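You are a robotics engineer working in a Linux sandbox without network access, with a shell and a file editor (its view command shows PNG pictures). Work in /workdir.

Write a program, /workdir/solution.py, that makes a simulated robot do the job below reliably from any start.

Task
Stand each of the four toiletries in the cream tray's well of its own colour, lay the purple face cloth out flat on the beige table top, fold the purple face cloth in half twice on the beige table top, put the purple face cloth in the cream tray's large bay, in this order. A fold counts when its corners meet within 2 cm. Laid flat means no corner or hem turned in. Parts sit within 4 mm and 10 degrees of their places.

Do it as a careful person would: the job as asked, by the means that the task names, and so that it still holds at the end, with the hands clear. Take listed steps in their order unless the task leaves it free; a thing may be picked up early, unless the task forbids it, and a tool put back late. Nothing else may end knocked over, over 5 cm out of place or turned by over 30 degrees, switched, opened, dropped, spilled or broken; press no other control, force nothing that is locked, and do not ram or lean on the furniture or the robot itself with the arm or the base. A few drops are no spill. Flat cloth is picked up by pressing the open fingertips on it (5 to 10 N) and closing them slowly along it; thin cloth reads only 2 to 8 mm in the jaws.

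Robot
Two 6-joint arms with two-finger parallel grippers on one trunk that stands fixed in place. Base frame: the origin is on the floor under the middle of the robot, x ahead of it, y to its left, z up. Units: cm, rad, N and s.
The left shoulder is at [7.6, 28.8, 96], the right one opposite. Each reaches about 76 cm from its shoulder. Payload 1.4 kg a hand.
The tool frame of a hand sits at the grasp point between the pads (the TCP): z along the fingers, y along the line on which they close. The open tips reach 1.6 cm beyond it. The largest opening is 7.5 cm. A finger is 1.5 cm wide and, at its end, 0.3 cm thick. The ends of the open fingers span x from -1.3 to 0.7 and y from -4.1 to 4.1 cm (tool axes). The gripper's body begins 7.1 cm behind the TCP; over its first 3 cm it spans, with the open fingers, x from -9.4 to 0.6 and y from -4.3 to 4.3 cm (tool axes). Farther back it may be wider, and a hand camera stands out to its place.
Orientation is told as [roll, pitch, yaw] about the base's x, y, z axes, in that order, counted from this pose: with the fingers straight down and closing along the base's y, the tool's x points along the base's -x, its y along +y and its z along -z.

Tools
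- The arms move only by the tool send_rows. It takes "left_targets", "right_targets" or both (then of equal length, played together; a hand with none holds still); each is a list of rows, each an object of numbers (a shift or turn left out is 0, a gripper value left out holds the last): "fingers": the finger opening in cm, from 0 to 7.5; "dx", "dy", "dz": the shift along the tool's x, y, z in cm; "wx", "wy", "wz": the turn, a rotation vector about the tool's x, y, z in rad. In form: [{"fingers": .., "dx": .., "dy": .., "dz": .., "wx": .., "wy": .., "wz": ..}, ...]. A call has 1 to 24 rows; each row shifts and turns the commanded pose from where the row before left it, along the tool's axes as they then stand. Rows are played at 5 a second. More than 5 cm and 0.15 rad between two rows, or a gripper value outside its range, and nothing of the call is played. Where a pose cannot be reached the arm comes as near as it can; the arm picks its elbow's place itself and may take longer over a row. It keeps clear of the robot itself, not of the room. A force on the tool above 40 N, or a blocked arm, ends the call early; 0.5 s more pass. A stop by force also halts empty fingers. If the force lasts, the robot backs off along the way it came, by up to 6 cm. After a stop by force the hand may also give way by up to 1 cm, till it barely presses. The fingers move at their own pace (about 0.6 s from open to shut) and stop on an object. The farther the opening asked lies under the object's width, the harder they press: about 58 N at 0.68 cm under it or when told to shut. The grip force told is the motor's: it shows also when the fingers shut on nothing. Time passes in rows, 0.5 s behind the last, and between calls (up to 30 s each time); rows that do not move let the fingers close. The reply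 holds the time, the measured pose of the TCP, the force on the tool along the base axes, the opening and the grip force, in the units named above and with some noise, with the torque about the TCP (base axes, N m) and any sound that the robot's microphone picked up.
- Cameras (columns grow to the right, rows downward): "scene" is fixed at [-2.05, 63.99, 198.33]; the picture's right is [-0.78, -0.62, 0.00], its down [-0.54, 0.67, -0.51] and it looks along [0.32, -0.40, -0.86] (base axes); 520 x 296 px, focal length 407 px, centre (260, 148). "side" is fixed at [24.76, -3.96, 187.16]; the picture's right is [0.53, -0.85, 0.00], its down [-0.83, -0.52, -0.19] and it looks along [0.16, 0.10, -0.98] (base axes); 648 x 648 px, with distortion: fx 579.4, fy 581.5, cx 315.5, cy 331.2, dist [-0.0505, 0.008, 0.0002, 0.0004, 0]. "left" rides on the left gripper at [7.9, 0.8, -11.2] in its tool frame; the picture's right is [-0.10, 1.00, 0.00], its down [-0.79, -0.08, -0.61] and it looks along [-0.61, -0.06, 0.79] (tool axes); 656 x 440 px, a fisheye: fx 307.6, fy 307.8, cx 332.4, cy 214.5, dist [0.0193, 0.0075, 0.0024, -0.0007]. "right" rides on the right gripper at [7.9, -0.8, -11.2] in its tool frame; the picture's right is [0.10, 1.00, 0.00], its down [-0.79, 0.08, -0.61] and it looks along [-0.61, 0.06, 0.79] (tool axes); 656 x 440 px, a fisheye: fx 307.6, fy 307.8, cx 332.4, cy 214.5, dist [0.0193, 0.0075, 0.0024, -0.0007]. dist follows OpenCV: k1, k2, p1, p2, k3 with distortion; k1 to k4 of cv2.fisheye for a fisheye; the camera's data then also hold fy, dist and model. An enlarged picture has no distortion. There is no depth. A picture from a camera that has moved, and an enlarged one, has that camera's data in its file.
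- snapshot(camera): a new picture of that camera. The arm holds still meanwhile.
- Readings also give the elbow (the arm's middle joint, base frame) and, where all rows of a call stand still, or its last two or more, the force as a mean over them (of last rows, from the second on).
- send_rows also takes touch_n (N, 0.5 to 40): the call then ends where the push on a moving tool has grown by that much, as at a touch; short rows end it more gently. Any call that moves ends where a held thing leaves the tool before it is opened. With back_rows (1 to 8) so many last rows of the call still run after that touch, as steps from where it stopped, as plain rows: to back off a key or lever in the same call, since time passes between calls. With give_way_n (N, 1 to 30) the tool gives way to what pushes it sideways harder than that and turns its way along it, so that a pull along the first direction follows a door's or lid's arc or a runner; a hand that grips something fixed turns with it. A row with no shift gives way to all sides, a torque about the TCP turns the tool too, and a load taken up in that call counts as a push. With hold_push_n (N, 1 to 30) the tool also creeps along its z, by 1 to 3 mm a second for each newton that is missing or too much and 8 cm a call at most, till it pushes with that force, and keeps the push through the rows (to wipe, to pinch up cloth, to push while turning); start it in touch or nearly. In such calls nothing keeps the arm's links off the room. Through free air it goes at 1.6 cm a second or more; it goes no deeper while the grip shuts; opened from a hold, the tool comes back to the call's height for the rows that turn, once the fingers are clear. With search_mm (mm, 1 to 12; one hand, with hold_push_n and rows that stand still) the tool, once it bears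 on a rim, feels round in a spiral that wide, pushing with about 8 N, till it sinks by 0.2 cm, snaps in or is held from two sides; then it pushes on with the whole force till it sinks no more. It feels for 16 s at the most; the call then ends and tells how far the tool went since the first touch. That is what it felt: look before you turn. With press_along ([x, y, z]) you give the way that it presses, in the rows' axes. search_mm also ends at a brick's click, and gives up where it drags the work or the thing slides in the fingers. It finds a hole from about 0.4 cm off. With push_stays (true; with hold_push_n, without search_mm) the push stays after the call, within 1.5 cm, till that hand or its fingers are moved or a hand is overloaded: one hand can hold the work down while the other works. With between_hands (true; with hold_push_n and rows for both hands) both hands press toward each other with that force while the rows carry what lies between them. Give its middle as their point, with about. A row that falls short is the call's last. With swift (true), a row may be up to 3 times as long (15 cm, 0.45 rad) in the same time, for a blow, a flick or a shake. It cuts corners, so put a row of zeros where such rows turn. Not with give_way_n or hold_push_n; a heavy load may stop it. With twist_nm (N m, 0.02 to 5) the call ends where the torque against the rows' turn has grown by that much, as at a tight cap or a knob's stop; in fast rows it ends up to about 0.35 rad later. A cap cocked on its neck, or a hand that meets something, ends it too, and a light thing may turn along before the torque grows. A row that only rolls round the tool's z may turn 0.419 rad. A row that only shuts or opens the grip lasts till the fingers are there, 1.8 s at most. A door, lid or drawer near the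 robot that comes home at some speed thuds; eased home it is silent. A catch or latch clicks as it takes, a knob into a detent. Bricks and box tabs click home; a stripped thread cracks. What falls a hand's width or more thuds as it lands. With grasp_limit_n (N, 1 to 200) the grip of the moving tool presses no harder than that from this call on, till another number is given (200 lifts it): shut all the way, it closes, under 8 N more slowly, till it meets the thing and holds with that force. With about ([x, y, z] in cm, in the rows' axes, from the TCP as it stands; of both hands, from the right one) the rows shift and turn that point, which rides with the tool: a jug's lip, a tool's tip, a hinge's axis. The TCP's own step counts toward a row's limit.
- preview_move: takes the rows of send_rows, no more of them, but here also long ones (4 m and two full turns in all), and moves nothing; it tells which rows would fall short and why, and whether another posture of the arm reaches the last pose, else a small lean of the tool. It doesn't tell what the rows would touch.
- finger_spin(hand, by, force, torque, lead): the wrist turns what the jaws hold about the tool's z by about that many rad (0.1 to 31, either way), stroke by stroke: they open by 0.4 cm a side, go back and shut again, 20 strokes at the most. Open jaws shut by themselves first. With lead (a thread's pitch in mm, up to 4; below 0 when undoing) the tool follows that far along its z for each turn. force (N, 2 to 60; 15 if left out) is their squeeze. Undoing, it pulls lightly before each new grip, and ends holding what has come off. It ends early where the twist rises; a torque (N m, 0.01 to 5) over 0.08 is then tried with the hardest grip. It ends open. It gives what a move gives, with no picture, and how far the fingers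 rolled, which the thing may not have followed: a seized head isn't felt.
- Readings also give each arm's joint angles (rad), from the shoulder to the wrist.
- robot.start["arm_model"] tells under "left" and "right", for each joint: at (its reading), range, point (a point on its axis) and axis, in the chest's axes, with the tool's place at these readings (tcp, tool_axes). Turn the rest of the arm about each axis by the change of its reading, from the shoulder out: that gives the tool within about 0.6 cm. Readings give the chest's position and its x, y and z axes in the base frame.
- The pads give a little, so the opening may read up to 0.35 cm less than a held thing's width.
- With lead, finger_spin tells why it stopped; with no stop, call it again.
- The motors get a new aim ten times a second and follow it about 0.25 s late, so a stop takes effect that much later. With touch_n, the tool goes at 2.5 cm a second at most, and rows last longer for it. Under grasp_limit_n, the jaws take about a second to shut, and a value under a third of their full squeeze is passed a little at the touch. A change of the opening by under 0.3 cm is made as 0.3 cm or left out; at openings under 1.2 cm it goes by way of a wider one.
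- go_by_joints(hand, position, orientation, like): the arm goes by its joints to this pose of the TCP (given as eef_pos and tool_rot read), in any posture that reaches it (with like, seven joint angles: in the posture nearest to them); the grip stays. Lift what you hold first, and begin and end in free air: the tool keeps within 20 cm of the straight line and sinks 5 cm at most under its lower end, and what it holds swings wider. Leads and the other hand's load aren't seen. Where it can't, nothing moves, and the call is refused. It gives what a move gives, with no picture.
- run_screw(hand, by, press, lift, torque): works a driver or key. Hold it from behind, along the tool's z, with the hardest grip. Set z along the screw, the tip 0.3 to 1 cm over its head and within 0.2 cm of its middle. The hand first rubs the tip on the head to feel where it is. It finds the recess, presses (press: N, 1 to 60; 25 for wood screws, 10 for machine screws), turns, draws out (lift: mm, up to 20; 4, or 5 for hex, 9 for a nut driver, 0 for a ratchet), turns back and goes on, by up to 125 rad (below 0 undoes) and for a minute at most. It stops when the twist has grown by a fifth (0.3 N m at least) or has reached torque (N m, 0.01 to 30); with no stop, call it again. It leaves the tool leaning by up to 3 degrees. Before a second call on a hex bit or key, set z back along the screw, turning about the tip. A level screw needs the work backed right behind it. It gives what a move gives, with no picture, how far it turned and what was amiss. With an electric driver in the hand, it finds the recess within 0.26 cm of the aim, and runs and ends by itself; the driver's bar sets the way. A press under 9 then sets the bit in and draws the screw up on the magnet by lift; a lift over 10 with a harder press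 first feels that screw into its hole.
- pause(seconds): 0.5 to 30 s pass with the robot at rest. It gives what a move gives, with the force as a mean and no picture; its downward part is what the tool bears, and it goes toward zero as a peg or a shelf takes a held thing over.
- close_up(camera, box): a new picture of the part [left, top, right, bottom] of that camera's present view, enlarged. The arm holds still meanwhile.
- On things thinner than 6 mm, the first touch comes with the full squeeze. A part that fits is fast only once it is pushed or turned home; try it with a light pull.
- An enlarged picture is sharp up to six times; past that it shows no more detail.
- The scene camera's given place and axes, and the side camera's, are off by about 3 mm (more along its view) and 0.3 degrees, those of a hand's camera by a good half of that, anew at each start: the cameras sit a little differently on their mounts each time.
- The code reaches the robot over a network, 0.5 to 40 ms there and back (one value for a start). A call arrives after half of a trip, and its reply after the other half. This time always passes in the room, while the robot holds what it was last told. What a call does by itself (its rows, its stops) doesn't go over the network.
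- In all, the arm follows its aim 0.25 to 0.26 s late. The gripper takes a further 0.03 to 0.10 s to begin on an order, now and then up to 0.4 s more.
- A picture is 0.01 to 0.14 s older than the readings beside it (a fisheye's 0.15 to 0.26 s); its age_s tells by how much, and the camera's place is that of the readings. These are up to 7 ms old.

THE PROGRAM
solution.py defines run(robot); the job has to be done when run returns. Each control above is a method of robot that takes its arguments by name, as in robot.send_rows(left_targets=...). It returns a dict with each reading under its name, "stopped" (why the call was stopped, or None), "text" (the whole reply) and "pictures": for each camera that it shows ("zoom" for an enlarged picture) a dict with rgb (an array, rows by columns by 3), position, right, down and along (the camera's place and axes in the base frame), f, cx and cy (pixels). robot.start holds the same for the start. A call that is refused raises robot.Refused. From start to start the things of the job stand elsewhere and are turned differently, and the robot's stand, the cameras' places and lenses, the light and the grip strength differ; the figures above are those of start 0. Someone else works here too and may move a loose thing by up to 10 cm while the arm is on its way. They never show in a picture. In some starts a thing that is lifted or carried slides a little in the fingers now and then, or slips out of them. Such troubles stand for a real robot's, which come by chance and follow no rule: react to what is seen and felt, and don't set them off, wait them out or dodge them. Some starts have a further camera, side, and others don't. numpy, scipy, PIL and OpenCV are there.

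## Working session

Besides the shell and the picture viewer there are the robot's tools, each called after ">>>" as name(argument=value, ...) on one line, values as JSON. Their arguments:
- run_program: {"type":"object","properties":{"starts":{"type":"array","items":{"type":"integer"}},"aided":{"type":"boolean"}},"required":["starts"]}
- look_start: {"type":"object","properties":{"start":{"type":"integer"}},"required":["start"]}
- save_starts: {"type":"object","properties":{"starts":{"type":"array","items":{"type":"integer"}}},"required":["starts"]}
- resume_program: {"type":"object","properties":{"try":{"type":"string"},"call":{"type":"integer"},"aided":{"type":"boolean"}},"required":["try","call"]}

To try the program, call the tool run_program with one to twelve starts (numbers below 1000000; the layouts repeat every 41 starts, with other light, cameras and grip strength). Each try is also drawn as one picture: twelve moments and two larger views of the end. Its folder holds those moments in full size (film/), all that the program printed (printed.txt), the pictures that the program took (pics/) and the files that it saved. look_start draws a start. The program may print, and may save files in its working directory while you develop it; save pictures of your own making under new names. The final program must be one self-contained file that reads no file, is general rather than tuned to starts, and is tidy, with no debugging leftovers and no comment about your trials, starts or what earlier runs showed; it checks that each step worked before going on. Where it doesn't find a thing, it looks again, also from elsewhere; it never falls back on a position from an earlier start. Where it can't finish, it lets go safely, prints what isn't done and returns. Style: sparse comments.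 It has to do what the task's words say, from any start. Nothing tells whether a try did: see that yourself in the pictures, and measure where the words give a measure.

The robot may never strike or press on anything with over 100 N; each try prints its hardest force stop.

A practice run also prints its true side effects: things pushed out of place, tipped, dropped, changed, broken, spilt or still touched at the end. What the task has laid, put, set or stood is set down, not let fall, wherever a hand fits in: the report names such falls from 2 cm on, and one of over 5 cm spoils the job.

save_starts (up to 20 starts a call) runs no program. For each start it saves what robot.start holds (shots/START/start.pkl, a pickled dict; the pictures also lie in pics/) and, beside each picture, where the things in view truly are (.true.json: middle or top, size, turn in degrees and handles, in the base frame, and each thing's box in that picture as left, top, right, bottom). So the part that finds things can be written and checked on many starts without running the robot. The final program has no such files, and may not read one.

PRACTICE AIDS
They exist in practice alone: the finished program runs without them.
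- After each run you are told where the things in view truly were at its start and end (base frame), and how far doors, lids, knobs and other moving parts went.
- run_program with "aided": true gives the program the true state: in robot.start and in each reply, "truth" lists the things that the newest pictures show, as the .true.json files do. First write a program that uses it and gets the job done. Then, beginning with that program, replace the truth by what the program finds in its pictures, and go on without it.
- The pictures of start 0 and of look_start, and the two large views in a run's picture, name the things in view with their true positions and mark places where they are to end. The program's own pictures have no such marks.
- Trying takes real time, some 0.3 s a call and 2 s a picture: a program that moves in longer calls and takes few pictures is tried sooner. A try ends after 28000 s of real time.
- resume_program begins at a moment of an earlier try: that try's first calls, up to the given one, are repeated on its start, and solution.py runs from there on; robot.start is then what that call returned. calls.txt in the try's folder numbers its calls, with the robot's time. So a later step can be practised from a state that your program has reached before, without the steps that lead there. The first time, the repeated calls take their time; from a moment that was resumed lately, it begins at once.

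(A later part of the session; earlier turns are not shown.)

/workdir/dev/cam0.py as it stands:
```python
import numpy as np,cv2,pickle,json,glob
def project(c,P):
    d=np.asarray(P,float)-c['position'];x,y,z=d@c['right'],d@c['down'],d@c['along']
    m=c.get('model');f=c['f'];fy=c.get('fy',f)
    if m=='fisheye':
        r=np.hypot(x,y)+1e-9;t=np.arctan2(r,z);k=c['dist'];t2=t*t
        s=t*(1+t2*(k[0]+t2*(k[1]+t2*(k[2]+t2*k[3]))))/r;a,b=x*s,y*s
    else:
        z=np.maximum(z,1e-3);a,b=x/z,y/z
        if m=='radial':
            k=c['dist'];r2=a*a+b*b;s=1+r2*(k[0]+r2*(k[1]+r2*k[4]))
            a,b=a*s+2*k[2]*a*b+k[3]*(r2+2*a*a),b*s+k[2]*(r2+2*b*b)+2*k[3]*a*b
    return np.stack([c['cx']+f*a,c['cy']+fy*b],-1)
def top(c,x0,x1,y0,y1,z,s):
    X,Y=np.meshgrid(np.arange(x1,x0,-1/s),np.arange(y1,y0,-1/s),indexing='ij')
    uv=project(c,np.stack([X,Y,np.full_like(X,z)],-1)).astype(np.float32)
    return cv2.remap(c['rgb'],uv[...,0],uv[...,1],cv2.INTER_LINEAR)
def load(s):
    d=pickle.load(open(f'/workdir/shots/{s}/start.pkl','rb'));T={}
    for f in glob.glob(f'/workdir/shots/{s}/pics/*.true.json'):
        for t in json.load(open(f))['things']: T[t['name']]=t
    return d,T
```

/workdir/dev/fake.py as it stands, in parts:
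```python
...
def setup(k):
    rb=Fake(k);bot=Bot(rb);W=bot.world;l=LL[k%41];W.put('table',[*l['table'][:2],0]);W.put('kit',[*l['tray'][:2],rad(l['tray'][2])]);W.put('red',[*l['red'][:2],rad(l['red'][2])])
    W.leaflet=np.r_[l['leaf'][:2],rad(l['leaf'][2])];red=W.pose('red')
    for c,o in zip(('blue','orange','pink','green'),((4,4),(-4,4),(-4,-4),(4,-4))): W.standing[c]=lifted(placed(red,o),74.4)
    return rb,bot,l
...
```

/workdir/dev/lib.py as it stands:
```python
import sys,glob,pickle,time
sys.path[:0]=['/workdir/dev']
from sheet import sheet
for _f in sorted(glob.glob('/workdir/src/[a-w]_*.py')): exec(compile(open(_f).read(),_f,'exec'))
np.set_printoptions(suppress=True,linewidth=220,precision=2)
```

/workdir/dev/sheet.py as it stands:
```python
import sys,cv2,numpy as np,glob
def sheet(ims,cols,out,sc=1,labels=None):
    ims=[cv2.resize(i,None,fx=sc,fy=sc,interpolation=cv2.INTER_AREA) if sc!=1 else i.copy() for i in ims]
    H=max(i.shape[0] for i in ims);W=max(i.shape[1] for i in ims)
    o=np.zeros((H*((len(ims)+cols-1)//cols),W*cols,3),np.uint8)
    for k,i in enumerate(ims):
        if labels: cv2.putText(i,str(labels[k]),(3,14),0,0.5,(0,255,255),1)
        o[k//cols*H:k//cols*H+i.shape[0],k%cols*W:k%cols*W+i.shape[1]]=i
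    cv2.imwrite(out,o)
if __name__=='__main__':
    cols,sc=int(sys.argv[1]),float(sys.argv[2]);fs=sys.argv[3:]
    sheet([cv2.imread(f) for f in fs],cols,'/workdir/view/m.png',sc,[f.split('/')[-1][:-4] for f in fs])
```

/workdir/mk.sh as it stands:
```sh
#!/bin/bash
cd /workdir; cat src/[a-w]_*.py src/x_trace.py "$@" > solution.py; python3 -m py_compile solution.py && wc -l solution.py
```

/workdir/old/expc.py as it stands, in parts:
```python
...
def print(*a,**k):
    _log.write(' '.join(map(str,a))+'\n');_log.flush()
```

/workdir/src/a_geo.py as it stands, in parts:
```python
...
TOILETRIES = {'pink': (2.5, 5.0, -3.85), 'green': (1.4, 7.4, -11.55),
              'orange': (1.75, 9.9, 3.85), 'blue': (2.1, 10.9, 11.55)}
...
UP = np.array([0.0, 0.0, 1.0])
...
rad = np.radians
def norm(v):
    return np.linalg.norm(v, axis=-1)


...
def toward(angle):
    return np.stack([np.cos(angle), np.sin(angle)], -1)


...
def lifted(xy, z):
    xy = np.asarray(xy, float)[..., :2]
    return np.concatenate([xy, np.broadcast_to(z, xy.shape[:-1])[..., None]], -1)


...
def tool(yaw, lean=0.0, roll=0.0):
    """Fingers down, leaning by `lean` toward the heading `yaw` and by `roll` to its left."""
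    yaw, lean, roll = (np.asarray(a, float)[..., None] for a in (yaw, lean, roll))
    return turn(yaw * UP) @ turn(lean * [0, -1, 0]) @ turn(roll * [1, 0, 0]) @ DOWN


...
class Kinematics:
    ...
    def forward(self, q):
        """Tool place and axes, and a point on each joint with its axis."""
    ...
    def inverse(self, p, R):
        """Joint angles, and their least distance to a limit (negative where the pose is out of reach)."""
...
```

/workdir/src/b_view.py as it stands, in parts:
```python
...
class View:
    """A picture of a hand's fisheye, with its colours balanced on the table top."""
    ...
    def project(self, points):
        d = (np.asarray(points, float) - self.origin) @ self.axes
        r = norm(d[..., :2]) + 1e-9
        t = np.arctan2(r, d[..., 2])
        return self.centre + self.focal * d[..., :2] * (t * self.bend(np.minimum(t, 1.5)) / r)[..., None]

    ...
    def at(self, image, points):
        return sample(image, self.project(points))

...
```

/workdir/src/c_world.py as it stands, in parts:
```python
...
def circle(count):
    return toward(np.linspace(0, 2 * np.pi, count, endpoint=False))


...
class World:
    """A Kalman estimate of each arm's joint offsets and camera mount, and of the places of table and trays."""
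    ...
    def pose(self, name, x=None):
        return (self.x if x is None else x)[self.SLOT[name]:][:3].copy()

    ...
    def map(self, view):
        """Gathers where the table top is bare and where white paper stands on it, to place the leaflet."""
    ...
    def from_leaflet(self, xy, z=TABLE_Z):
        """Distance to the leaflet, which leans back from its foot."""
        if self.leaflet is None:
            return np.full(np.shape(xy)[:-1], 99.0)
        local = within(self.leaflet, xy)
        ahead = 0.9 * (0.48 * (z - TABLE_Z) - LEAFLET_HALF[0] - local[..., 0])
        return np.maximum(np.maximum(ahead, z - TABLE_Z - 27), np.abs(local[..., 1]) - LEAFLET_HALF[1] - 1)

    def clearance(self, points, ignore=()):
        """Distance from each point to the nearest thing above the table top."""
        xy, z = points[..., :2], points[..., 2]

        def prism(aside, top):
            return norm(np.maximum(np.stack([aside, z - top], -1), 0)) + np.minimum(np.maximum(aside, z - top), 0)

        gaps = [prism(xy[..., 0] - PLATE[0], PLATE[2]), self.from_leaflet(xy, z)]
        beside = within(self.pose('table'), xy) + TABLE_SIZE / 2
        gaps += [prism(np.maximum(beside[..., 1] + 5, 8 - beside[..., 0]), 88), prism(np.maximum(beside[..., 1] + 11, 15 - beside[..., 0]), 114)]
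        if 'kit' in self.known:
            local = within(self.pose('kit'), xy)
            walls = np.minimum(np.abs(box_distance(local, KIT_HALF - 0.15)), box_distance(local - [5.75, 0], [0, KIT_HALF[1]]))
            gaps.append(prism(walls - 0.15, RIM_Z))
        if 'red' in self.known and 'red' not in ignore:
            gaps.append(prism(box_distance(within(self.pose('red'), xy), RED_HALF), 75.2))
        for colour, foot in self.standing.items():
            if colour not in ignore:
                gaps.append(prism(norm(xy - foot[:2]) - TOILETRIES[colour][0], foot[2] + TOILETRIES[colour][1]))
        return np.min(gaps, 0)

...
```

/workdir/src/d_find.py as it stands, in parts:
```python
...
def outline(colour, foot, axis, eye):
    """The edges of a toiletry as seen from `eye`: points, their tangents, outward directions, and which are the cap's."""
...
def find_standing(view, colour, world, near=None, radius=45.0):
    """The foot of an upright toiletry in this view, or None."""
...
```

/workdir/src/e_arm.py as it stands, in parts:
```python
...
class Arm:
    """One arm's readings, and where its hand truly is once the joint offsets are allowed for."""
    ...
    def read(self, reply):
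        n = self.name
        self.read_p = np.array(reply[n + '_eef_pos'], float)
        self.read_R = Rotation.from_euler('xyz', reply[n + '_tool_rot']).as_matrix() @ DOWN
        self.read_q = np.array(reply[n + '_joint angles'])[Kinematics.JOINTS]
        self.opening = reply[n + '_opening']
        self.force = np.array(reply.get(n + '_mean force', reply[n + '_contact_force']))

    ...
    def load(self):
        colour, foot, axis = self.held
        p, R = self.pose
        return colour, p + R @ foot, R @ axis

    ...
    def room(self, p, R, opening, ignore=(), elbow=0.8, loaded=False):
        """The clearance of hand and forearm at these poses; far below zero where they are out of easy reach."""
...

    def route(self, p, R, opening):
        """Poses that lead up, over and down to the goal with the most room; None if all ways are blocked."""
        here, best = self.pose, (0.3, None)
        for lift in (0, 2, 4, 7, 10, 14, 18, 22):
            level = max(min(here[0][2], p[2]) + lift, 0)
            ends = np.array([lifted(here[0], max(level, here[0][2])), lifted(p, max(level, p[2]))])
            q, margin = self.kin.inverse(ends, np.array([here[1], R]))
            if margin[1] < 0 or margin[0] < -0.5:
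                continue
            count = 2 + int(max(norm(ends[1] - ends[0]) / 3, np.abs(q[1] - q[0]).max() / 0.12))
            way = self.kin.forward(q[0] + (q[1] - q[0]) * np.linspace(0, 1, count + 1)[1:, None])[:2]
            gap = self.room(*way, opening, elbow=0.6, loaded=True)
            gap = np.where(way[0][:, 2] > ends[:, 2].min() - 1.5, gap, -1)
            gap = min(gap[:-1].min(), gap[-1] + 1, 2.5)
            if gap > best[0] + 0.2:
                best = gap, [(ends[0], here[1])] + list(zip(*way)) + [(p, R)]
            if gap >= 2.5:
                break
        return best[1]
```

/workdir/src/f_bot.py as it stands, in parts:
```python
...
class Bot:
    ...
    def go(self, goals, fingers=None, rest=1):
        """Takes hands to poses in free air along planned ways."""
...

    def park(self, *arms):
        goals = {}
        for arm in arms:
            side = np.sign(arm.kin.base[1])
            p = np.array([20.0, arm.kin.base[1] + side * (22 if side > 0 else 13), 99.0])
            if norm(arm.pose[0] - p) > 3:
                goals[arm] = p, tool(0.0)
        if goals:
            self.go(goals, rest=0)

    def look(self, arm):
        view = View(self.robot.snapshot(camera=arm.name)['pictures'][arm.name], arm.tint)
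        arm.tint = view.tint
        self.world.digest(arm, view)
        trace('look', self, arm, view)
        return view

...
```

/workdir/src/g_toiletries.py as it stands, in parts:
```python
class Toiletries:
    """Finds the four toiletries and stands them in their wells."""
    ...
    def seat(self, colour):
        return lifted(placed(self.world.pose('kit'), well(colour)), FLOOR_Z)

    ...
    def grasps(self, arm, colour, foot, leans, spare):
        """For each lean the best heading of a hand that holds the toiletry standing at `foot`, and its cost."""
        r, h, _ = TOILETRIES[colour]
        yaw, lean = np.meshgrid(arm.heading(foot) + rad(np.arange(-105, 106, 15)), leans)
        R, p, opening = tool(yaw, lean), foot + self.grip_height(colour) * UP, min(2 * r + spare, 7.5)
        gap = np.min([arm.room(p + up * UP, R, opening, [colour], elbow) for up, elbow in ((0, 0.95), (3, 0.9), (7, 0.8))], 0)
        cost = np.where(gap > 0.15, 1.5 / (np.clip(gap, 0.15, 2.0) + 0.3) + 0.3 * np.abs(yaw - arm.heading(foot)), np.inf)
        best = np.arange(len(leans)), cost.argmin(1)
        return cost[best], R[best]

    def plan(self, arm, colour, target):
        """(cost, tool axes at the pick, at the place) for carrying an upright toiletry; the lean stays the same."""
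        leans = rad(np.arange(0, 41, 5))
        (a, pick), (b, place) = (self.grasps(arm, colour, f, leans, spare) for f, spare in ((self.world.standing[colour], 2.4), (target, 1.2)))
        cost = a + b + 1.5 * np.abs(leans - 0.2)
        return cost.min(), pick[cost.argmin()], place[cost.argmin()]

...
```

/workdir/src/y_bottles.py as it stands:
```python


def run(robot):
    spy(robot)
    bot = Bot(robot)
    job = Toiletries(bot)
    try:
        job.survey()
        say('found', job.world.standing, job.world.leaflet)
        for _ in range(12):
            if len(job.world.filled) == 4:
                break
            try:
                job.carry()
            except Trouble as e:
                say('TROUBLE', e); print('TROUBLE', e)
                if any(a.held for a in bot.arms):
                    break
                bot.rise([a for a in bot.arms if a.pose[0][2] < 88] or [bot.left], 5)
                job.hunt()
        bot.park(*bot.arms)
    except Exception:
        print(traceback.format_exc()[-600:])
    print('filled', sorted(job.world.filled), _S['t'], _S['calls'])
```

```bash
cd /workdir && cat > dev/t.py <<'E'
import sys
sys.argv=['x']
src=open('/workdir/dev/fake.py').read().split("if __name__")
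exec(src[0])
r0=Arm.route
def route(s,p,R,o):
    w=r0(s,p,R,o)
    if w is None:
        print('  FAIL',s.name,'from',s.pose[0],np.degrees(s.read_q).round(),'to',p,np.degrees(s.kin.inverse(p,R)[0]).round(),'room',s.room(p,R,o,loaded=True),s.room(*s.pose,o,loaded=True),'held',s.held and s.held[0])
        print(np.degrees(s.kin.range.T).round())
    return w
Arm.route=route
sys.argv=['x','2','5','18','31','1','4']
exec("if __name__"+src[1])
E
python3 dev/t.py
```

```text
  FAIL left from [ 27.02 -13.46  78.3 ] [64. 58. 63. 49. 90. -0.] to [53.17 33.06 82.8 ] [-4. 52. 64. 54. 90. -0.] room 2.2353400614240924 -0.7999999999999972 held pink
[[-148.  -88.    2.  -88.    2. -118.]
 [ 173.  118.  175.   88.  178.  118.]]
2 pL TROUBLE no free way for the left hand 23 1s
  FAIL left from [ 27.54 -25.74  78.8 ] [69. 62. 58. 25. 90. -0.] to [58.05 20.16 83.3 ] [11. 42. 85. 18. 90. -0.] room 3.1679868333993584 -0.7999999999999972 held green
[[-148.  -88.    2.  -88.    2. -118.]
 [ 173.  118.  175.   88.  178.  118.]]
5 pL gL TROUBLE no free way for the left hand 45 2s
  FAIL left from [ 30.23 -27.13  78.8 ] [67. 65. 56. 19. 90. -0.] to [57.28 29.06 83.3 ] [ 1. 36. 98.  6. 90. -0.] room 3.1075415071774097 -0.7999999999999972 held green
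[[-148.  -88.    2.  -88.    2. -118.]
 [ 173.  118.  175.   88.  178.  118.]]
18 pL gL TROUBLE no free way for the left hand 46 2s
  FAIL left from [ 36.14 -23.98  78.8 ] [61. 64. 57. 19. 90. -0.] to [54.87 35.58 83.3 ] [ -7.  32. 105.   3.  90.  -0.] room 3.10925952674402 -0.7999999999999972 held green
[[-148.  -88.    2.  -88.    2. -118.]
 [ 173.  118.  175.   88.  178.  118.]]
31 pL gL TROUBLE no free way for the left hand 47 2s
  FAIL right from [ 33.48 -13.66  98.  ] [ 37.  16.  86.  78.  90. -50.] to [ 20. -43.  99.] [-35. -10. 112.  79.  90. -35.] room 4.900000000000001 9.646388803964594 held None
[[-148.  -88.    2.  -88.    2. -118.]
 [ 173.  118.  175.   88.  178.  118.]]
1 gL TROUBLE no free way for the right hand 13 1s
  FAIL right from [ 20. -43.  99.] [-35. -10. 112.  79.  90. -35.] to [ 38.09 -24.31  88.8 ] [ 10.  15. 108.  47.  90.  -0.] room 2.4273759675081212 4.900100198905522 held None
[[-148.  -88.    2.  -88.    2. -118.]
 [ 173.  118.  175.   88.  178.  118.]]
4 pL oL gL bR[35  6] TROUBLE no free way for the right hand 78 4s
```

```bash
cd /workdir && python3 - <<'E'
import re
s=open('src/e_arm.py').read()
i=s.index('    def route(')
s=s[:i]+'''    def route(self, p, R, opening):
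        """Poses that lead up, over (if need be drawn in) and down to the goal with the most room; None if all are blocked."""
        here, best = self.pose, (0.3, None)
        for drawn_in, lift in itertools.product((False, True), (0, 2, 4, 7, 10, 13, 17, 22)):
            level = min(here[0][2], p[2]) + lift
            stops = [(lifted(at, max(level, at[2])), axes) for at, axes in (here, (p, R))]
            if drawn_in:
                stops[1:1] = [(lifted(self.kin.base + 15 * toward(self.heading(at)), 99), tool(self.heading(at))) for at, _ in stops]
            q, margin = self.kin.inverse(*map(np.array, zip(*stops)))
            if margin[1:].min() < 0 or margin[0] < -0.5:
                continue
            legs = [np.linspace(a, b, 3 + int(np.abs(b - a).max() / 0.07))[1:] for a, b in zip(q, q[1:])]
            way = self.kin.forward(np.concatenate(legs))[:2]
            gap = self.room(*way, opening, elbow=0.6, loaded=True)
            gap = np.where(way[0][:, 2] > min(at[2] for at, _ in stops) - 1.5, gap, -1)
            gap = min(gap[:-1].min(), gap[-1] + 1, 2.5) - 0.8 * drawn_in
            if gap > best[0] + 0.2:
                best = gap, stops[:1] + list(zip(*way))[len(way[0]) % 2 == 0::2] + [(p, R)]
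            if best[0] >= 2.5 - 0.8 * drawn_in:
                break
        return best[1]
'''
open('src/e_arm.py','w').write(s)
s=open('src/f_bot.py').read()
i=s.index('    def park(');j=s.index('    def look(')
s=s[:i]+'''    def park(self, *arms):
        goals = {}
        for arm in arms:
            heading = 1.0 * np.sign(arm.kin.base[1])
            p = lifted(arm.kin.base + 19 * toward(heading), 99.0)
            if norm(arm.pose[0] - p) > 3:
                goals[arm] = p, tool(heading)
        if goals:
            self.go(goals, rest=0)

'''+s[j:]
open('src/f_bot.py','w').write(s)
s=open('src/g_toiletries.py').read()
s=s.replace("((0, 0.95), (3, 0.9), (7, 0.8))","((0, 0.95), (3, 0.9), (7, 0.8), (13, 0.7))")
open('src/g_toiletries.py','w').write(s)
E
python3 dev/fake.py 2>&1 | head -50
```

```text
0 pL bR gR[35  0] gL oR[35  0] oL 149 8s
1 gL oL pL bL 109 3s
2 pL oL gL bL 103 4s
3 pL gL oL bL 111 4s
4 pL gL oL bR[35  6] bL 129 6s
5 pL gL oL bR[35  0] bL 123 6s
6 pL gR[35  6] gL oR[35  6] oL bR[35  6] bL 175 9s
7 pL oL gL bL 104 5s
8 pL oL gL bL 106 4s
9 gL oL pL bL 107 4s
10 pL gR oR[35  6] oL bR[35  6] bL 151 5s
11 pL gR[35  6] gL oR[35  6] oL bR[35  6] bL 177 9s
12 pL TROUBLE no free way for the right hand 12 1s
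13 gR pR[35  0] pL oR[35  0] oL bR[35  0] bL 171 7s
14 gR pR oR bR[32  3] bL 114 6s
15 gL TROUBLE no free way for the right hand 12 1s
16 pL gL oL bL 104 3s
17 pL oL gL bL 112 4s
18 pL oL bR[35  6] bL gR[35  6] gL 145 6s
19 pL TROUBLE no free way for the right hand 13 1s
20 gL oL pL bL 103 3s
21 gL oL pL bL 108 3s
22 pL oL gL bL 112 4s
23 pL gL oL bL 110 3s
24 pL TROUBLE no free way for the right hand 12 1s
25 pL gR[35  6] gL oR[35  6] oL bR[35  6] bL 172 8s
26 pL oL bR gR[35  3] gL 129 5s
27 gL pL oR[35 12] TROUBLE no toiletry can be reached 76 6s
28 gR pR[35  0] pL oR[35  0] oL bR[35  0] bL 171 7s
29 oL TROUBLE no free way for the right hand 12 1s
30 gL TROUBLE no free way for the right hand 12 2s
31 pL oL gR[35  6] gL bR[35  6] bL 155 6s
32 pL gL oL bR[35  6] bL 128 5s
33 pL gL oL bR[35  6] bL 133 5s
34 pL TROUBLE no free way for the right hand 12 1s
35 pL gR[35  6] gL oR[35  6] oL bR[35  6] bL 174 8s
36 gR pR[35  3] pL oR[35  3] oL bR[35  3] bL 174 6s
37 pL oL gL bR[35  6] bL 130 5s
38 pL gL oL bR[35  6] bL 124 4s
39 pL TROUBLE no free way for the right hand 12 1s
40 pL gR[35  0] gL oR[35  0] oL bR[35  0] bL 165 6s
```

```bash
cd /workdir && python3 - <<'E'
s=open('src/c_world.py').read()
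s=s.replace("15 - beside[..., 0]), 114)","17.5 - beside[..., 0]), 114)")
open('src/c_world.py','w').write(s)
s=open('src/g_toiletries.py').read()
s=s.replace("""        gap = np.min([arm.room(p + up * UP, R, opening, [colour], elbow) for up, elbow in ((0, 0.95), (3, 0.9), (7, 0.8), (13, 0.7))], 0)
""","""        crowded = any(c != colour and c not in self.world.filled and norm(f - foot) < 14 for c, f in self.world.standing.items())
        steps = [(0, 0.95), (3, 0.9), (7, 0.8)] + [(13, 0.7)] * crowded
        gap = np.min([arm.room(p + up * UP, R, opening, [colour], elbow) for up, elbow in steps], 0)
""")
open('src/g_toiletries.py','w').write(s)
E
python3 dev/fake.py 12 15 19 24 27 29 30 34 39 25 11 18 2>&1 | head -50
```

```text
12 pL gL oL bL 118 4s
15 gL oL bL pL 105 3s
19 pL oL gL bL 115 2s
24 pL oL gL bL 115 3s
27 gL pL oL bR[35 12] TROUBLE no toiletry can be reached 104 4s
29 oL bL pL gL 109 3s
30 gL oL bR pL 121 4s
34 pL oL bL gL 110 3s
39 pL oL gL bL 112 3s
25 pL gR[35  6] gL oR[35  6] oL bR[35  6] bL 170 7s
11 pL gR[35  6] gL oR[35  6] oL bR[35  6] bL 175 6s
18 pL oL bR[35  6] bL gL 127 5s
```

```bash
cd /workdir && cat > dev/t.py <<'E'
import sys
src=open('/workdir/dev/fake.py').read().split("if __name__")
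exec(src[0])
for k in range(41):
    rb,bot,l=setup(k);W=bot.world;job=Toiletries(bot);W.standing={}
    out=[]
    for c in TOILETRIES:
        f=job.seat(c);leans=rad(np.arange(0,46,5))
        cost,R=job.grasps(bot.left,c,f,leans,1.2)
        ok=np.isfinite(cost)
        out.append('%s r%.0f leaf%.0f %s'%(c[0],norm(f[:2]-bot.left.kin.base),W.from_leaflet(f[:2]),''.join('#' if x else '.' for x in ok)))
    if any(o.count('#')<4 for o in out):print(k,*out,sep=' | ')
E
python3 dev/t.py
```

```text
21 | p r45 leaf20 ########## | g r37 leaf26 ########## | o r52 leaf13 ....###### | b r60 leaf7 ........##
27 | p r57 leaf13 ......#### | g r54 leaf13 ....###### | o r61 leaf14 ........## | b r65 leaf14 ..........
31 | p r51 leaf18 ...####### | g r49 leaf17 ########## | o r54 leaf20 .....##### | b r58 leaf22 .......###
```

```bash
cd /workdir && sed -i 's/leans = rad(np.arange(0, 41, 5))/leans = rad(np.arange(0, 56, 5))/' src/g_toiletries.py && sed -i 's/np.arange(0,46,5)/np.arange(0,61,5)/' dev/t.py && sed -i "s/count('#')<4/count('#')<7/" dev/t.py && python3 dev/t.py; python3 dev/fake.py 27 21 31
```

```text
21 | p r45 leaf20 ############# | g r37 leaf26 ############# | o r52 leaf13 ....######### | b r60 leaf7 ........#####
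27 | p r57 leaf13 ......####### | g r54 leaf13 ....######### | o r61 leaf14 ........##### | b r65 leaf14 ..........###
31 | p r51 leaf18 ...########## | g r49 leaf17 ############# | o r54 leaf20 .....######## | b r58 leaf22 .......######
27 gL pL oL bL 112 7s
21 gL oL pL bL 109 4s
31 pL gL oL bL 112 5s
```

```bash
cd /workdir && ./mk.sh src/y_bottles.py
```

```text
1233 solution.py
```

>>> run_program(starts=[27,13,5,12], aided=true)

```text
start 27: the program ran to its end; ended at 185 s after 141 calls; force stops 0; side effects: none; picture: runs/016_start27/film.png
truly, at the start (base frame, cm): cream shower kit tray middle [48.9, 56.3, 75.7], turned -5.0 degrees; shower gel bottle middle [44.8, -8.6, 79.8], turned -82.0 degrees; shampoo bottle middle [43.7, -0.6, 79.3], turned -82.0 degrees; hand cream jar middle [35.7, -1.8, 76.9], turned -82.0 degrees; deodorant stick middle [36.9, -9.7, 78.1], turned -82.0 degrees; purple face cloth middle [64.0, 2.3, 75.8], its own corners [[63.8, 3.8, 74.3], [74.0, 9.3, 74.3], [62.0, -10.2, 74.3], [49.1, 5.2, 74.4]], 38% lying open; beige table top top [64.5, 43.0, 74.0], turned -90.0 degrees; cream tray's large bay top [44.6, 56.7, 74.4], turned -5.0 degrees; glass cleaner spray middle [47.8, -34.0, 99.0], turned -6.0 degrees; descaler spray middle [48.5, -43.5, 99.0], turned 13.0 degrees; glass cleaner trigger middle [44.4, -33.6, 108.2], turned to -0.0 degrees (shut 0.0, open 20.0); descaler trigger middle [45.2, -44.2, 108.2], turned to -0.0 degrees (shut 0.0, open 20.0); toilet gel bottle middle [49.7, -53.9, 97.4], turned 15.0 degrees; sanitiser trigger middle [57.4, -32.8, 108.2], turned to -0.0 degrees (shut 0.0, open 20.0); sanitiser spray middle [60.8, -33.1, 99.0], turned -5.0 degrees; degreaser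 spray middle [61.4, -42.6, 99.0], turned 0.0 degrees
truly, at the end (base frame, cm): cream shower kit tray middle [48.9, 56.3, 75.7], turned -5.0 degrees; shower gel bottle middle [59.9, 66.8, 79.8], turned -18.0 degrees; shampoo bottle middle [59.2, 59.2, 79.3], turned -15.0 degrees; hand cream jar middle [58.6, 51.6, 76.9], turned -43.0 degrees; deodorant stick middle [57.8, 44.1, 78.1], turned -15.0 degrees; purple face cloth middle [64.0, 2.3, 75.8], its own corners [[63.8, 3.8, 74.3], [74.0, 9.3, 74.3], [62.0, -10.2, 74.3], [49.1, 5.2, 74.4]], 38% lying open; beige table top top [64.5, 43.0, 74.0], turned -90.0 degrees; cream tray's large bay top [44.6, 56.7, 74.4], turned -5.0 degrees; descaler trigger middle [45.2, -44.2, 108.2], turned to -0.0 degrees (shut 0.0, open 20.0); glass cleaner trigger middle [44.4, -33.6, 108.2], turned to -0.0 degrees (shut 0.0, open 20.0); descaler spray middle [48.5, -43.5, 99.0], turned 13.0 degrees; glass cleaner spray middle [47.8, -34.0, 99.0], turned -6.0 degrees; toilet gel bottle middle [49.7, -53.9, 97.4], turned 15.0 degrees; degreaser trigger middle [58.0, -42.6, 108.2], turned to -0.0 degrees (shut 0.0, open 20.0); sanitiser trigger middle [57.4, -32.8, 108.2], turned to -0.0 degrees (shut 0.0, open 20.0)
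truly, parts that move: glass cleaner trigger turns from 0 (shut) to 20 (open) degrees: -0 at the start, -0 to -0 on the way, -0 at the end; descaler trigger turns from 0 (shut) to 20 (open) degrees: -0 at the start, -0 to -0 on the way, -0 at the end; sanitiser trigger turns from 0 (shut) to 20 (open) degrees: -0 at the start, -0 to -0 on the way, -0 at the end; degreaser trigger turns from 0 (shut) to 20 (open) degrees: -0 at the start, -0 to -0 on the way, -0 at the end
filled ['blue', 'green', 'orange', 'pink'] 185.3 141

start 13: the program ran to its end; ended at 251 s after 158 calls; force stops 0; side effects: none; picture: runs/016_start13/film.png
truly, at the start (base frame, cm): cream shower kit tray middle [46.7, 30.0, 75.7], turned -74.0 degrees; shower gel bottle middle [39.4, -37.4, 79.8], turned -97.0 degrees; shampoo bottle middle [40.4, -29.4, 79.3], turned -97.0 degrees; hand cream jar middle [32.5, -28.5, 76.9], turned -97.0 degrees; deodorant stick middle [31.5, -36.4, 78.1], turned -97.0 degrees; purple face cloth middle [66.8, -27.0, 75.7], its own corners [[66.6, -25.2, 74.3], [76.5, -19.3, 74.3], [59.3, -32.9, 74.3], [51.4, -24.8, 74.4]], 40% lying open; beige table top top [64.5, 13.0, 74.0], turned -90.0 degrees; cream tray's large bay top [45.6, 34.2, 74.4], turned -74.0 degrees; glass cleaner trigger middle [44.4, -63.6, 108.2], turned to -0.0 degrees (shut 0.0, open 20.0); glass cleaner spray middle [47.8, -64.0, 99.0], turned -6.0 degrees; red toiletry tray middle [35.9, -32.9, 74.6], turned -97.0 degrees; descaler trigger middle [45.1, -74.2, 108.2], turned to -0.0 degrees (shut 0.0, open 20.0); descaler spray middle [48.4, -73.5, 99.0], turned 13.0 degrees; sanitiser trigger middle [57.4, -62.8, 108.2], turned to -0.0 degrees (shut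 0.0, open 20.0); sanitiser spray middle [60.8, -63.1, 99.0], turned -5.0 degrees; degreaser trigger middle [58.0, -72.6, 108.2], turned to -0.0 degrees (shut 0.0, open 20.0)
truly, at the end (base frame, cm): cream shower kit tray middle [46.7, 30.0, 75.7], turned -74.0 degrees; shower gel bottle middle [60.6, 23.5, 79.8], turned 2.0 degrees; shampoo bottle middle [53.3, 21.5, 79.3], turned -21.0 degrees; hand cream jar middle [45.9, 19.4, 76.9], turned -106.0 degrees; deodorant stick middle [38.5, 17.2, 78.1], turned 3.0 degrees; purple face cloth middle [66.8, -27.0, 75.7], its own corners [[66.6, -25.2, 74.3], [76.5, -19.3, 74.3], [59.3, -32.9, 74.3], [51.4, -24.8, 74.4]], 40% lying open; beige table top top [64.5, 13.0, 74.0], turned -90.0 degrees; cream tray's large bay top [45.6, 34.2, 74.4], turned -74.0 degrees; red toiletry tray middle [35.9, -32.9, 74.6], turned -97.0 degrees; glass cleaner trigger middle [44.4, -63.6, 108.2], turned to -0.0 degrees (shut 0.0, open 20.0); glass cleaner spray middle [47.8, -64.0, 99.0], turned -6.0 degrees; descaler spray middle [48.4, -73.5, 99.0], turned 13.0 degrees
truly, parts that move: glass cleaner trigger turns from 0 (shut) to 20 (open) degrees: -0 at the start, -0 to -0 on the way, -0 at the end; descaler trigger turns from 0 (shut) to 20 (open) degrees: -0 at the start, -0 to -0 on the way, -0 at the end; sanitiser trigger turns from 0 (shut) to 20 (open) degrees: -0 at the start, -0 to -0 on the way, -0 at the end; degreaser trigger turns from 0 (shut) to 20 (open) degrees: -0 at the start, -0 to -0 on the way, -0 at the end; bathroom cleaner trigger turns from 0 (shut) to 20 (open) degrees: -0 at the start, -0 to -0 on the way, -0 at the end
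TROUBLE the pink one is not where it was
filled ['blue', 'green', 'orange', 'pink'] 251.3 158

start 5: the program ran to its end; ended at 70 s after 29 calls; force stops 0; side effects: none; picture: runs/016_start5/film.png
truly, at the start (base frame, cm): cream shower kit tray middle [46.2, 29.8, 75.7], turned 10.0 degrees; shower gel bottle middle [35.5, -25.5, 79.8], turned -88.0 degrees; shampoo bottle middle [35.3, -17.5, 79.3], turned -88.0 degrees; hand cream jar middle [27.3, -17.7, 76.9], turned -88.0 degrees; deodorant stick middle [27.5, -25.7, 78.1], turned -88.0 degrees; purple face cloth middle [59.6, -20.8, 75.9], its own corners [[60.1, -19.8, 74.3], [70.1, -14.3, 74.3], [55.0, -31.6, 74.3], [45.9, -17.1, 74.4]], 34% lying open; beige table top top [59.5, 28.0, 74.0], turned -90.0 degrees; cream tray's large bay top [42.0, 29.0, 74.4], turned 10.0 degrees; glass cleaner trigger middle [39.4, -48.6, 108.2], turned to -0.0 degrees (shut 0.0, open 20.0); glass cleaner spray middle [42.8, -49.0, 99.0], turned -6.0 degrees; descaler trigger middle [40.1, -59.2, 108.2], turned to -0.0 degrees (shut 0.0, open 20.0); descaler spray middle [43.4, -58.5, 99.0], turned 13.0 degrees; sanitiser trigger middle [52.4, -47.8, 108.2], turned to -0.0 degrees (shut 0.0, open 20.0); degreaser trigger middle [53.0, -57.6, 108.2], turned to -0.0 degrees (shut 0.0, open 20.0); sanitiser spray middle [55.8, -48.1, 99.0], turned -5.0 degrees; toilet gel bottle middle [44.7, -68.9, 97.4], turned 15.0 degrees
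truly, at the end (base frame, cm): cream shower kit tray middle [46.2, 29.8, 75.7], turned 10.0 degrees; shower gel bottle middle [35.5, -25.5, 79.8], turned -88.0 degrees; shampoo bottle middle [35.3, -17.5, 79.3], turned -88.0 degrees; hand cream jar middle [67.2, -11.7, 76.4], turned -52.0 degrees; deodorant stick middle [27.5, -25.7, 78.1], turned -88.0 degrees; purple face cloth middle [59.6, -20.8, 75.9], its own corners [[60.1, -19.8, 74.3], [70.1, -14.3, 74.3], [55.0, -31.6, 74.3], [45.9, -17.1, 74.4]], 34% lying open; beige table top top [59.5, 28.0, 74.0], turned -90.0 degrees; cream tray's large bay top [42.0, 29.0, 74.4], turned 10.0 degrees; glass cleaner trigger middle [39.4, -48.6, 108.2], turned to -0.0 degrees (shut 0.0, open 20.0); glass cleaner spray middle [42.8, -49.0, 99.0], turned -6.0 degrees; descaler trigger middle [40.1, -59.2, 108.2], turned to -0.0 degrees (shut 0.0, open 20.0); descaler spray middle [43.4, -58.5, 99.0], turned 13.0 degrees; toilet gel bottle middle [44.7, -68.9, 97.4], turned 15.0 degrees; sanitiser trigger middle [52.4, -47.8, 108.2], turned to -0.0 degrees (shut 0.0, open 20.0); red toiletry tray middle [31.4, -21.6, 74.6], turned -88.0 degrees; sanitiser spray middle [55.8, -48.1, 99.0], turned -5.0 degrees
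truly, parts that move: glass cleaner trigger turns from 0 (shut) to 20 (open) degrees: -0 at the start, -0 to -0 on the way, -0 at the end; descaler trigger turns from 0 (shut) to 20 (open) degrees: -0 at the start, -0 to -0 on the way, -0 at the end; sanitiser trigger turns from 0 (shut) to 20 (open) degrees: -0 at the start, -0 to -0 on the way, -0 at the end; degreaser trigger turns from 0 (shut) to 20 (open) degrees: -0 at the start, -0 to -0 on the way, -0 at the end; bathroom cleaner trigger turns from 0 (shut) to 20 (open) degrees: -0 at the start, -0 to -0 on the way, -0 at the end
TROUBLE the pink one is not where it was
TROUBLE stopped on the way: stopped in row 19 (left hand): the held thing left the tool; the commanded pose is now the measured one
filled [] 69.5 29

start 12: the program ran to its end; ended at 363 s after 123 calls; force stops 0; side effects: none; picture: runs/016_start12/film.png
truly, at the start (base frame, cm): cream shower kit tray middle [37.9, 51.9, 75.7], turned 9.0 degrees; shower gel bottle middle [34.0, -19.5, 79.8], turned -94.0 degrees; shampoo bottle middle [34.5, -11.5, 79.3], turned -94.0 degrees; hand cream jar middle [26.5, -11.0, 76.9], turned -94.0 degrees; deodorant stick middle [26.0, -19.0, 78.1], turned -94.0 degrees; purple face cloth middle [56.8, -11.8, 75.7], its own corners [[56.4, -10.2, 74.3], [66.5, -3.2, 74.3], [50.0, -18.2, 74.3], [41.3, -11.9, 74.5]], 39% lying open; beige table top top [54.5, 33.0, 74.0], turned -90.0 degrees; cream tray's large bay top [33.6, 51.2, 74.4], turned 9.0 degrees; red toiletry tray middle [30.2, -15.3, 74.6], turned -94.0 degrees; glass cleaner trigger middle [34.4, -43.6, 108.2], turned to -0.0 degrees (shut 0.0, open 20.0); glass cleaner spray middle [37.8, -44.0, 99.0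], turned -6.0 degrees
truly, at the end (base frame, cm): cream shower kit tray middle [37.9, 51.9, 75.7], turned 9.0 degrees; shower gel bottle middle [34.0, -19.5, 79.8], turned -94.0 degrees; shampoo bottle middle [34.5, -11.5, 79.3], turned -94.0 degrees; hand cream jar middle [26.5, -11.0, 76.9], turned -94.0 degrees; deodorant stick middle [26.0, -19.0, 78.1], turned -94.0 degrees; purple face cloth middle [56.8, -11.8, 75.7], its own corners [[56.4, -10.2, 74.3], [66.5, -3.2, 74.3], [50.0, -18.2, 74.3], [41.3, -11.9, 74.5]], 39% lying open; beige table top top [54.5, 33.0, 74.0], turned -90.0 degrees; cream tray's large bay top [33.6, 51.2, 74.4], turned 9.0 degrees; glass cleaner trigger middle [34.4, -43.6, 108.2], turned to -0.0 degrees (shut 0.0, open 20.0); glass cleaner spray middle [37.8, -44.0, 99.0], turned -6.0 degrees; descaler trigger middle [35.2, -54.2, 108.2], turned to -0.0 degrees (shut 0.0, open 20.0); descaler spray middle [38.5, -53.5, 99.0], turned 13.0 degrees; toilet gel bottle middle [39.7, -63.9, 97.4], turned 15.0 degrees; sanitiser trigger middle [47.4, -42.8, 108.2], turned to -0.0 degrees (shut 0.0, open 20.0); degreaser trigger middle [48.0, -52.6, 108.2], turned to -0.0 degrees (shut 0.0, open 20.0); sanitiser spray middle [50.8, -43.1, 99.0], turned -5.0 degrees
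truly, parts that move: glass cleaner trigger turns from 0 (shut) to 20 (open) degrees: -0 at the start, -0 to -0 on the way, -0 at the end; sanitiser trigger turns from 0 (shut) to 20 (open) degrees: -0 at the start, -0 to -0 on the way, -0 at the end; descaler trigger turns from 0 (shut) to 20 (open) degrees: -0 at the start, -0 to -0 on the way, -0 at the end; degreaser trigger turns from 0 (shut) to 20 (open) degrees: -0 at the start, -0 to -0 on the way, -0 at the end; bathroom cleaner trigger turns from 0 (shut) to 20 (open) degrees: -0 at the start, -0 to -0 on the way, -0 at the end
TROUBLE the pink one is not where it was
TROUBLE the pink one is not where it was
TROUBLE the pink one is not where it was
TROUBLE the pink one is not where it was
TROUBLE the pink one is not where it was
TROUBLE the pink one is not where it was
TROUBLE the pink one is not where it was
TROUBLE the pink one is not where it was
TROUBLE the pink one is not where it was
TROUBLE the pink one is not where it was
TROUBLE the pink one is not where it was
TROUBLE the pink one is not where it was
filled [] 363.0 123
```

```bash
cd /workdir && cut -c1-230 runs/016_start5/log.txt | tail -32; ls runs/016_start5
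```

```text
  3.8  look 1 left [44] set() kit [0. 0. 0.] red [0. 0. 0.] sl [ 0.  0.  0.  0.  0. -0.] real 8
  3.8  look 2 right [] {'red'} kit [0. 0. 0.] red [ 31.98 -20.61   0.  ] sl [-0.  0.  0. -0. -0.  0.] real 12
  8.1   send 5 [('l', 8, [37.35, 42.9, 98.03], 7.51, [-4.0, -1.0, -2.0]), ('r', 8, [27.43, -22.36, 98.09], 7.51, [-2.0, 0.0, -1.0])] 
  8.1  look 3 left [44, 37] {'kit'} kit [46.63 29.75  0.17] red [ 31.98 -20.61   0.  ] sl [-0.  -0.1 -0.1  0.   0.  -0. ] real 19
  8.1  look 4 right [43] {'red'} kit [46.64 29.92  0.17] red [ 32.04 -21.02   0.03] sl [ 0.1  0.  -0.  -0.  -0.1 -0. ] real 22
 13.3   send 8 [('l', 15, [42.14, 34.52, 98.17], 7.51, [-2.0, 0.0, -1.0]), ('r', 15, [26.55, -18.16, 98.05], 7.51, [1.0, -0.0, 0.0])] 
 13.3  look 5 left [42] {'kit'} kit [46.5  29.77  0.17] red [ 32.05 -21.07   0.03] sl [-0.1 -0.1 -0.1  0.   0.3 -0. ] real 30
 13.3  look 6 right [32] {'red'} kit [46.54 29.71  0.17] red [ 32.02 -21.65   0.04] sl [ 0.   0.1  0.1 -0.   0.   0. ] real 33
 18.2   send 11 [('l', 16, [40.9, 23.86, 97.84], 7.51, [-1.0, 0.0, -1.0]), ('r', 16, [28.57, -28.87, 98.0], 7.51, [1.0, 1.0, 0.0])] 
 18.2  look 7 left [44, 38] {'kit'} kit [46.42 29.74  0.17] red [ 31.98 -21.64   0.04] sl [ 0.1 -0.1 -0.1 -0.   0.3  0.1] real 39
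 18.2  look 8 right [44, 42] {'red'} kit [46.45 29.76  0.17] red [ 31.67 -21.6    0.03] sl [ 0.   0.  -0.  -0.1 -0.  -0. ] real 42
 18.2 found {'pink': array([ 27.5 , -17.83,  74.39]), 'orange': array([ 35.55, -17.45,  74.36]), 'green': array([ 27.74, -25.79,  74.39]), 'blue': array([ 35.77, -25.52,  74.38])} [75.4 38.5  0. ]
 18.2 carry pink left None
 25.2   send 14 [('r', 19, [16.09, -46.05, 98.96], 7.51, [-0.0, 3.0, -2.0])] 
 29.8   send 15 [('l', 20, [27.43, -17.87, 83.25], 7.51, [1.0, -2.0, 1.0])] 
 29.8  look 9 left [49] set() kit [46.4  29.77  0.17] red [ 31.59 -21.61   0.03] sl [-0.2  0.3  0.1 -0.  -0.  -0. ] real 55
 29.8 TROUBLE the pink one is not where it was
 31.2   send 17 [('l', 2, [27.78, -17.72, 87.1], 7.51, [-4.0, 9.0, -1.0])] 
 36.6   send 18 [('l', 24, [31.64, 42.79, 98.64], 7.51, [-1.0, -1.0, -2.0])] 
 38.4   send 19 [('l', 6, [16.61, 46.1, 98.84], 7.51, [2.0, 5.0, 4.0])] 
 42.8   send 20 [('r', 19, [30.2, -21.2, 97.99], 7.51, [-2.0, -1.0, -2.0])] 
 42.8  look 10 right [44] {'red'} kit [46.4  29.77  0.17] red [ 31.59 -21.64   0.03] sl [-0.  -0.   0.   0.   0.1 -0. ] real 68
 42.8 carry pink left None
 48.5   send 22 [('r', 16, [16.48, -45.89, 98.83], 7.51, [-2.0, 3.0, -2.0])] 
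 53.9   send 23 [('l', 24, [40.46, -1.97, 91.4], 7.51, [-6.0, 6.0, -2.0])] 
 56.4   send 24 [('l', 10, [27.42, -17.92, 83.67], 7.51, [1.0, -2.0, 2.0])] 
 56.4  look 11 left [46] set() kit [46.4  29.78  0.17] red [ 31.56 -22.01   0.03] sl [-0.1  0.2  0.1  0.  -0.  -0.1] real 82
 58.4   send 26 [('l', 5, [27.72, -18.32, 78.16], 7.51, [-1.0, -1.0, 0.0])] 
 60.0   send 27 [('l', 4, [27.77, -18.29, 78.16], 4.85, [-2.0, 4.0, 1.0])] 
 65.2   send 28 [('l', 24, [55.8, 18.24, 91.53], 4.18, [0.0, -1.0, 1.0])] stopped in row 19 (left hand): the held thing left the tool; the commanded pose is now the measured one
 65.2 TROUBLE stopped on the way: stopped in row 19 (left hand): the held thing left the tool; the commanded pose is now the measured one
 69.5   send 29 [('l', 19, [16.39, 46.17, 98.95], 4.18, [3.0, 2.0, 3.0])] 
calls.txt
film
film.png
log.txt
pics
printed.txt
solution.py
v001.pkl
v002.pkl
v003.pkl
v004.pkl
v005.pkl
v006.pkl
v007.pkl
v008.pkl
v009.pkl
v010.pkl
v011.pkl
```

View /workdir/runs/016_start5/film.png

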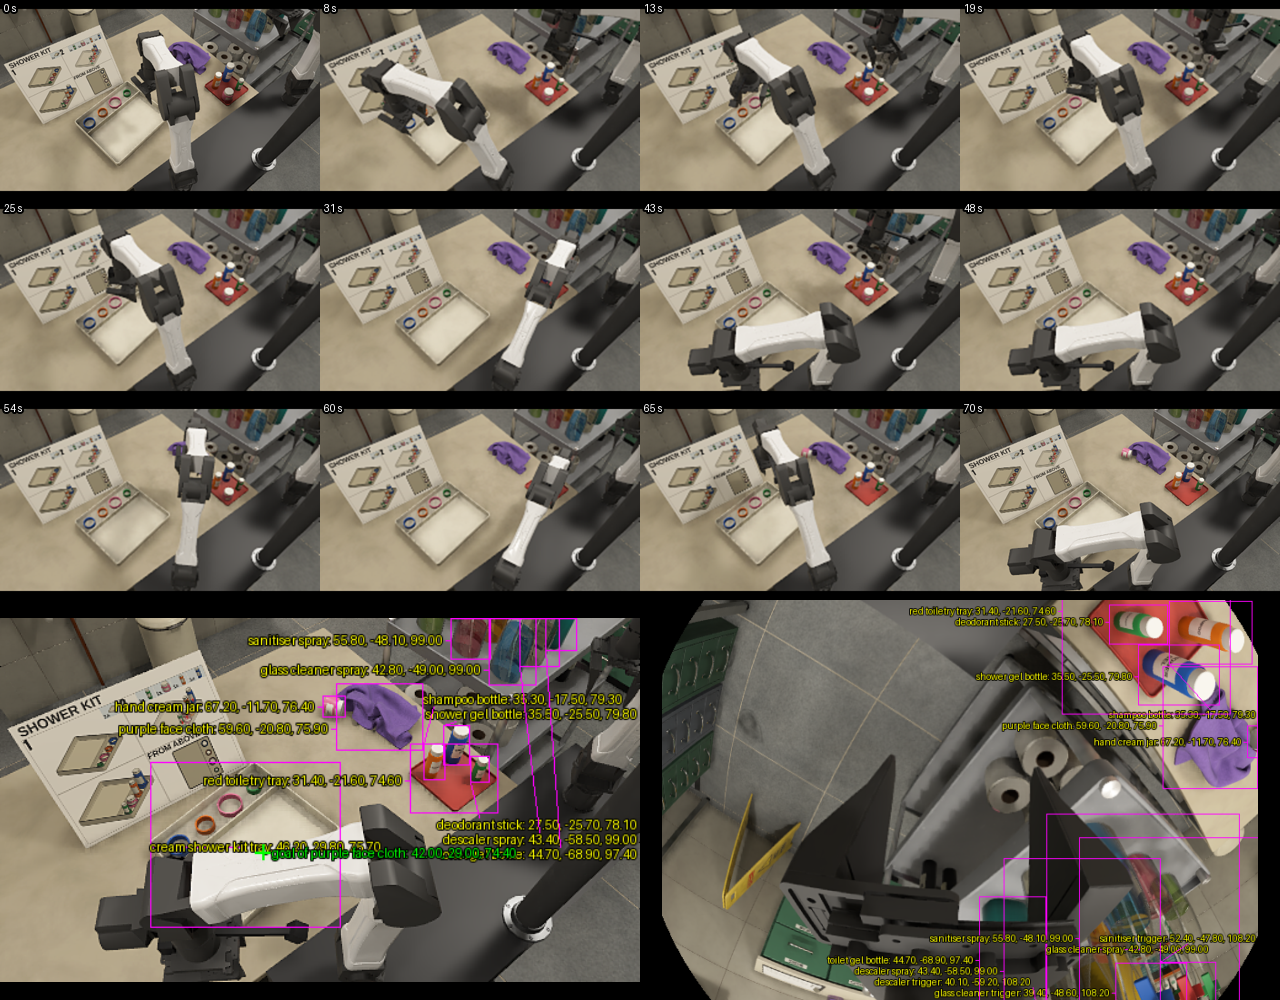

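```bash
cd /workdir && cat >> dev/lib.py <<'E'


def load_view(f):
    d=pickle.load(open(f,'rb'));p=dict(d['pic']);p['rgb']=cv2.imdecode(p['rgb'],1)[:,:,::-1].copy()
    p['position']=d['origin'];p['right'],p['down'],p['along']=d['axes'].T
    v=View(p,d['tint']);W=World();W.x=d['x'];W.known=d['known'];W.filled=d['filled'];W.standing=d['standing']
    return v,W,d
def show(imgs,cols=3,scale=1.0,name='m'):
    imgs=[cv2.resize(np.clip(i,0,255).astype(np.uint8),None,fx=scale,fy=scale,interpolation=cv2.INTER_AREA) for i in imgs]
    h=max(i.shape[0] for i in imgs);w=max(i.shape[1] for i in imgs);rows=-(-len(imgs)//cols);o=np.zeros((rows*h,cols*w,3),np.uint8)
    for k,i in enumerate(imgs):o[k//cols*h:k//cols*h+i.shape[0],k%cols*w:k%cols*w+i.shape[1]]=i if i.ndim==3 else i[...,None]
    cv2.imwrite('/workdir/view/%s.png'%name,o[:,:,::-1])
E
cat > dev/t.py <<'E'
exec(open('/workdir/dev/lib.py').read())
I=[]
for f in ['016_start5/v009','016_start5/v011','016_start12/v009','016_start27/v009']:
    v,W,d=load_view('runs/'+f+'.pkl');c='pink' if '27' not in f else 'green'
    foot=W.standing[c];r=find_standing(v,c,W,foot,14);print(f,foot,r,getattr(v,'dbg2',None),d['T']['hand cream jar']['centre'])
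    im=v.raw.copy()
    for u in v.project(outline(c,foot,UP,v.origin)[0]):cv2.circle(im,tuple(u.astype(int)),1,(0,255,255),-1)
    if hasattr(v,'dbg'):
        for u,ok in zip(*v.dbg[:2]):
            if ok:cv2.circle(im,tuple(u.astype(int)),1,(255,255,0),-1)
    I.append(im)
show(I,2)
E
python3 dev/t.py
```

```text
016_start5/v009 [ 27.5  -17.83  74.39] None (np.float32(0.8317062), np.float32(0.33170623), np.float32(1.0), np.float64(0.0), np.float64(0.21739130434782608)) [27.3, -17.7, 76.9]
016_start5/v011 [ 27.42 -17.78  74.43] None (np.float32(0.797472), np.float32(0.3783475), np.float32(0.875), np.float64(0.0), np.float64(0.16666666666666666)) [27.3, -17.7, 76.9]
016_start12/v009 [ 26.88 -10.74  74.39] None (np.float32(0.85526323), np.float32(0.36088136), np.float32(0.989624), np.float64(0.21052631578947367), np.float64(0.25)) [26.5, -11.0, 76.9]
016_start27/v009 [37.17 -9.59 74.39] [37.22 -9.79 74.36] (np.float32(1.06014), np.float32(0.56014), np.float32(1.0), np.float64(0.9736842105263158), np.float64(0.17647058823529413)) [35.7, -1.8, 76.9]
```

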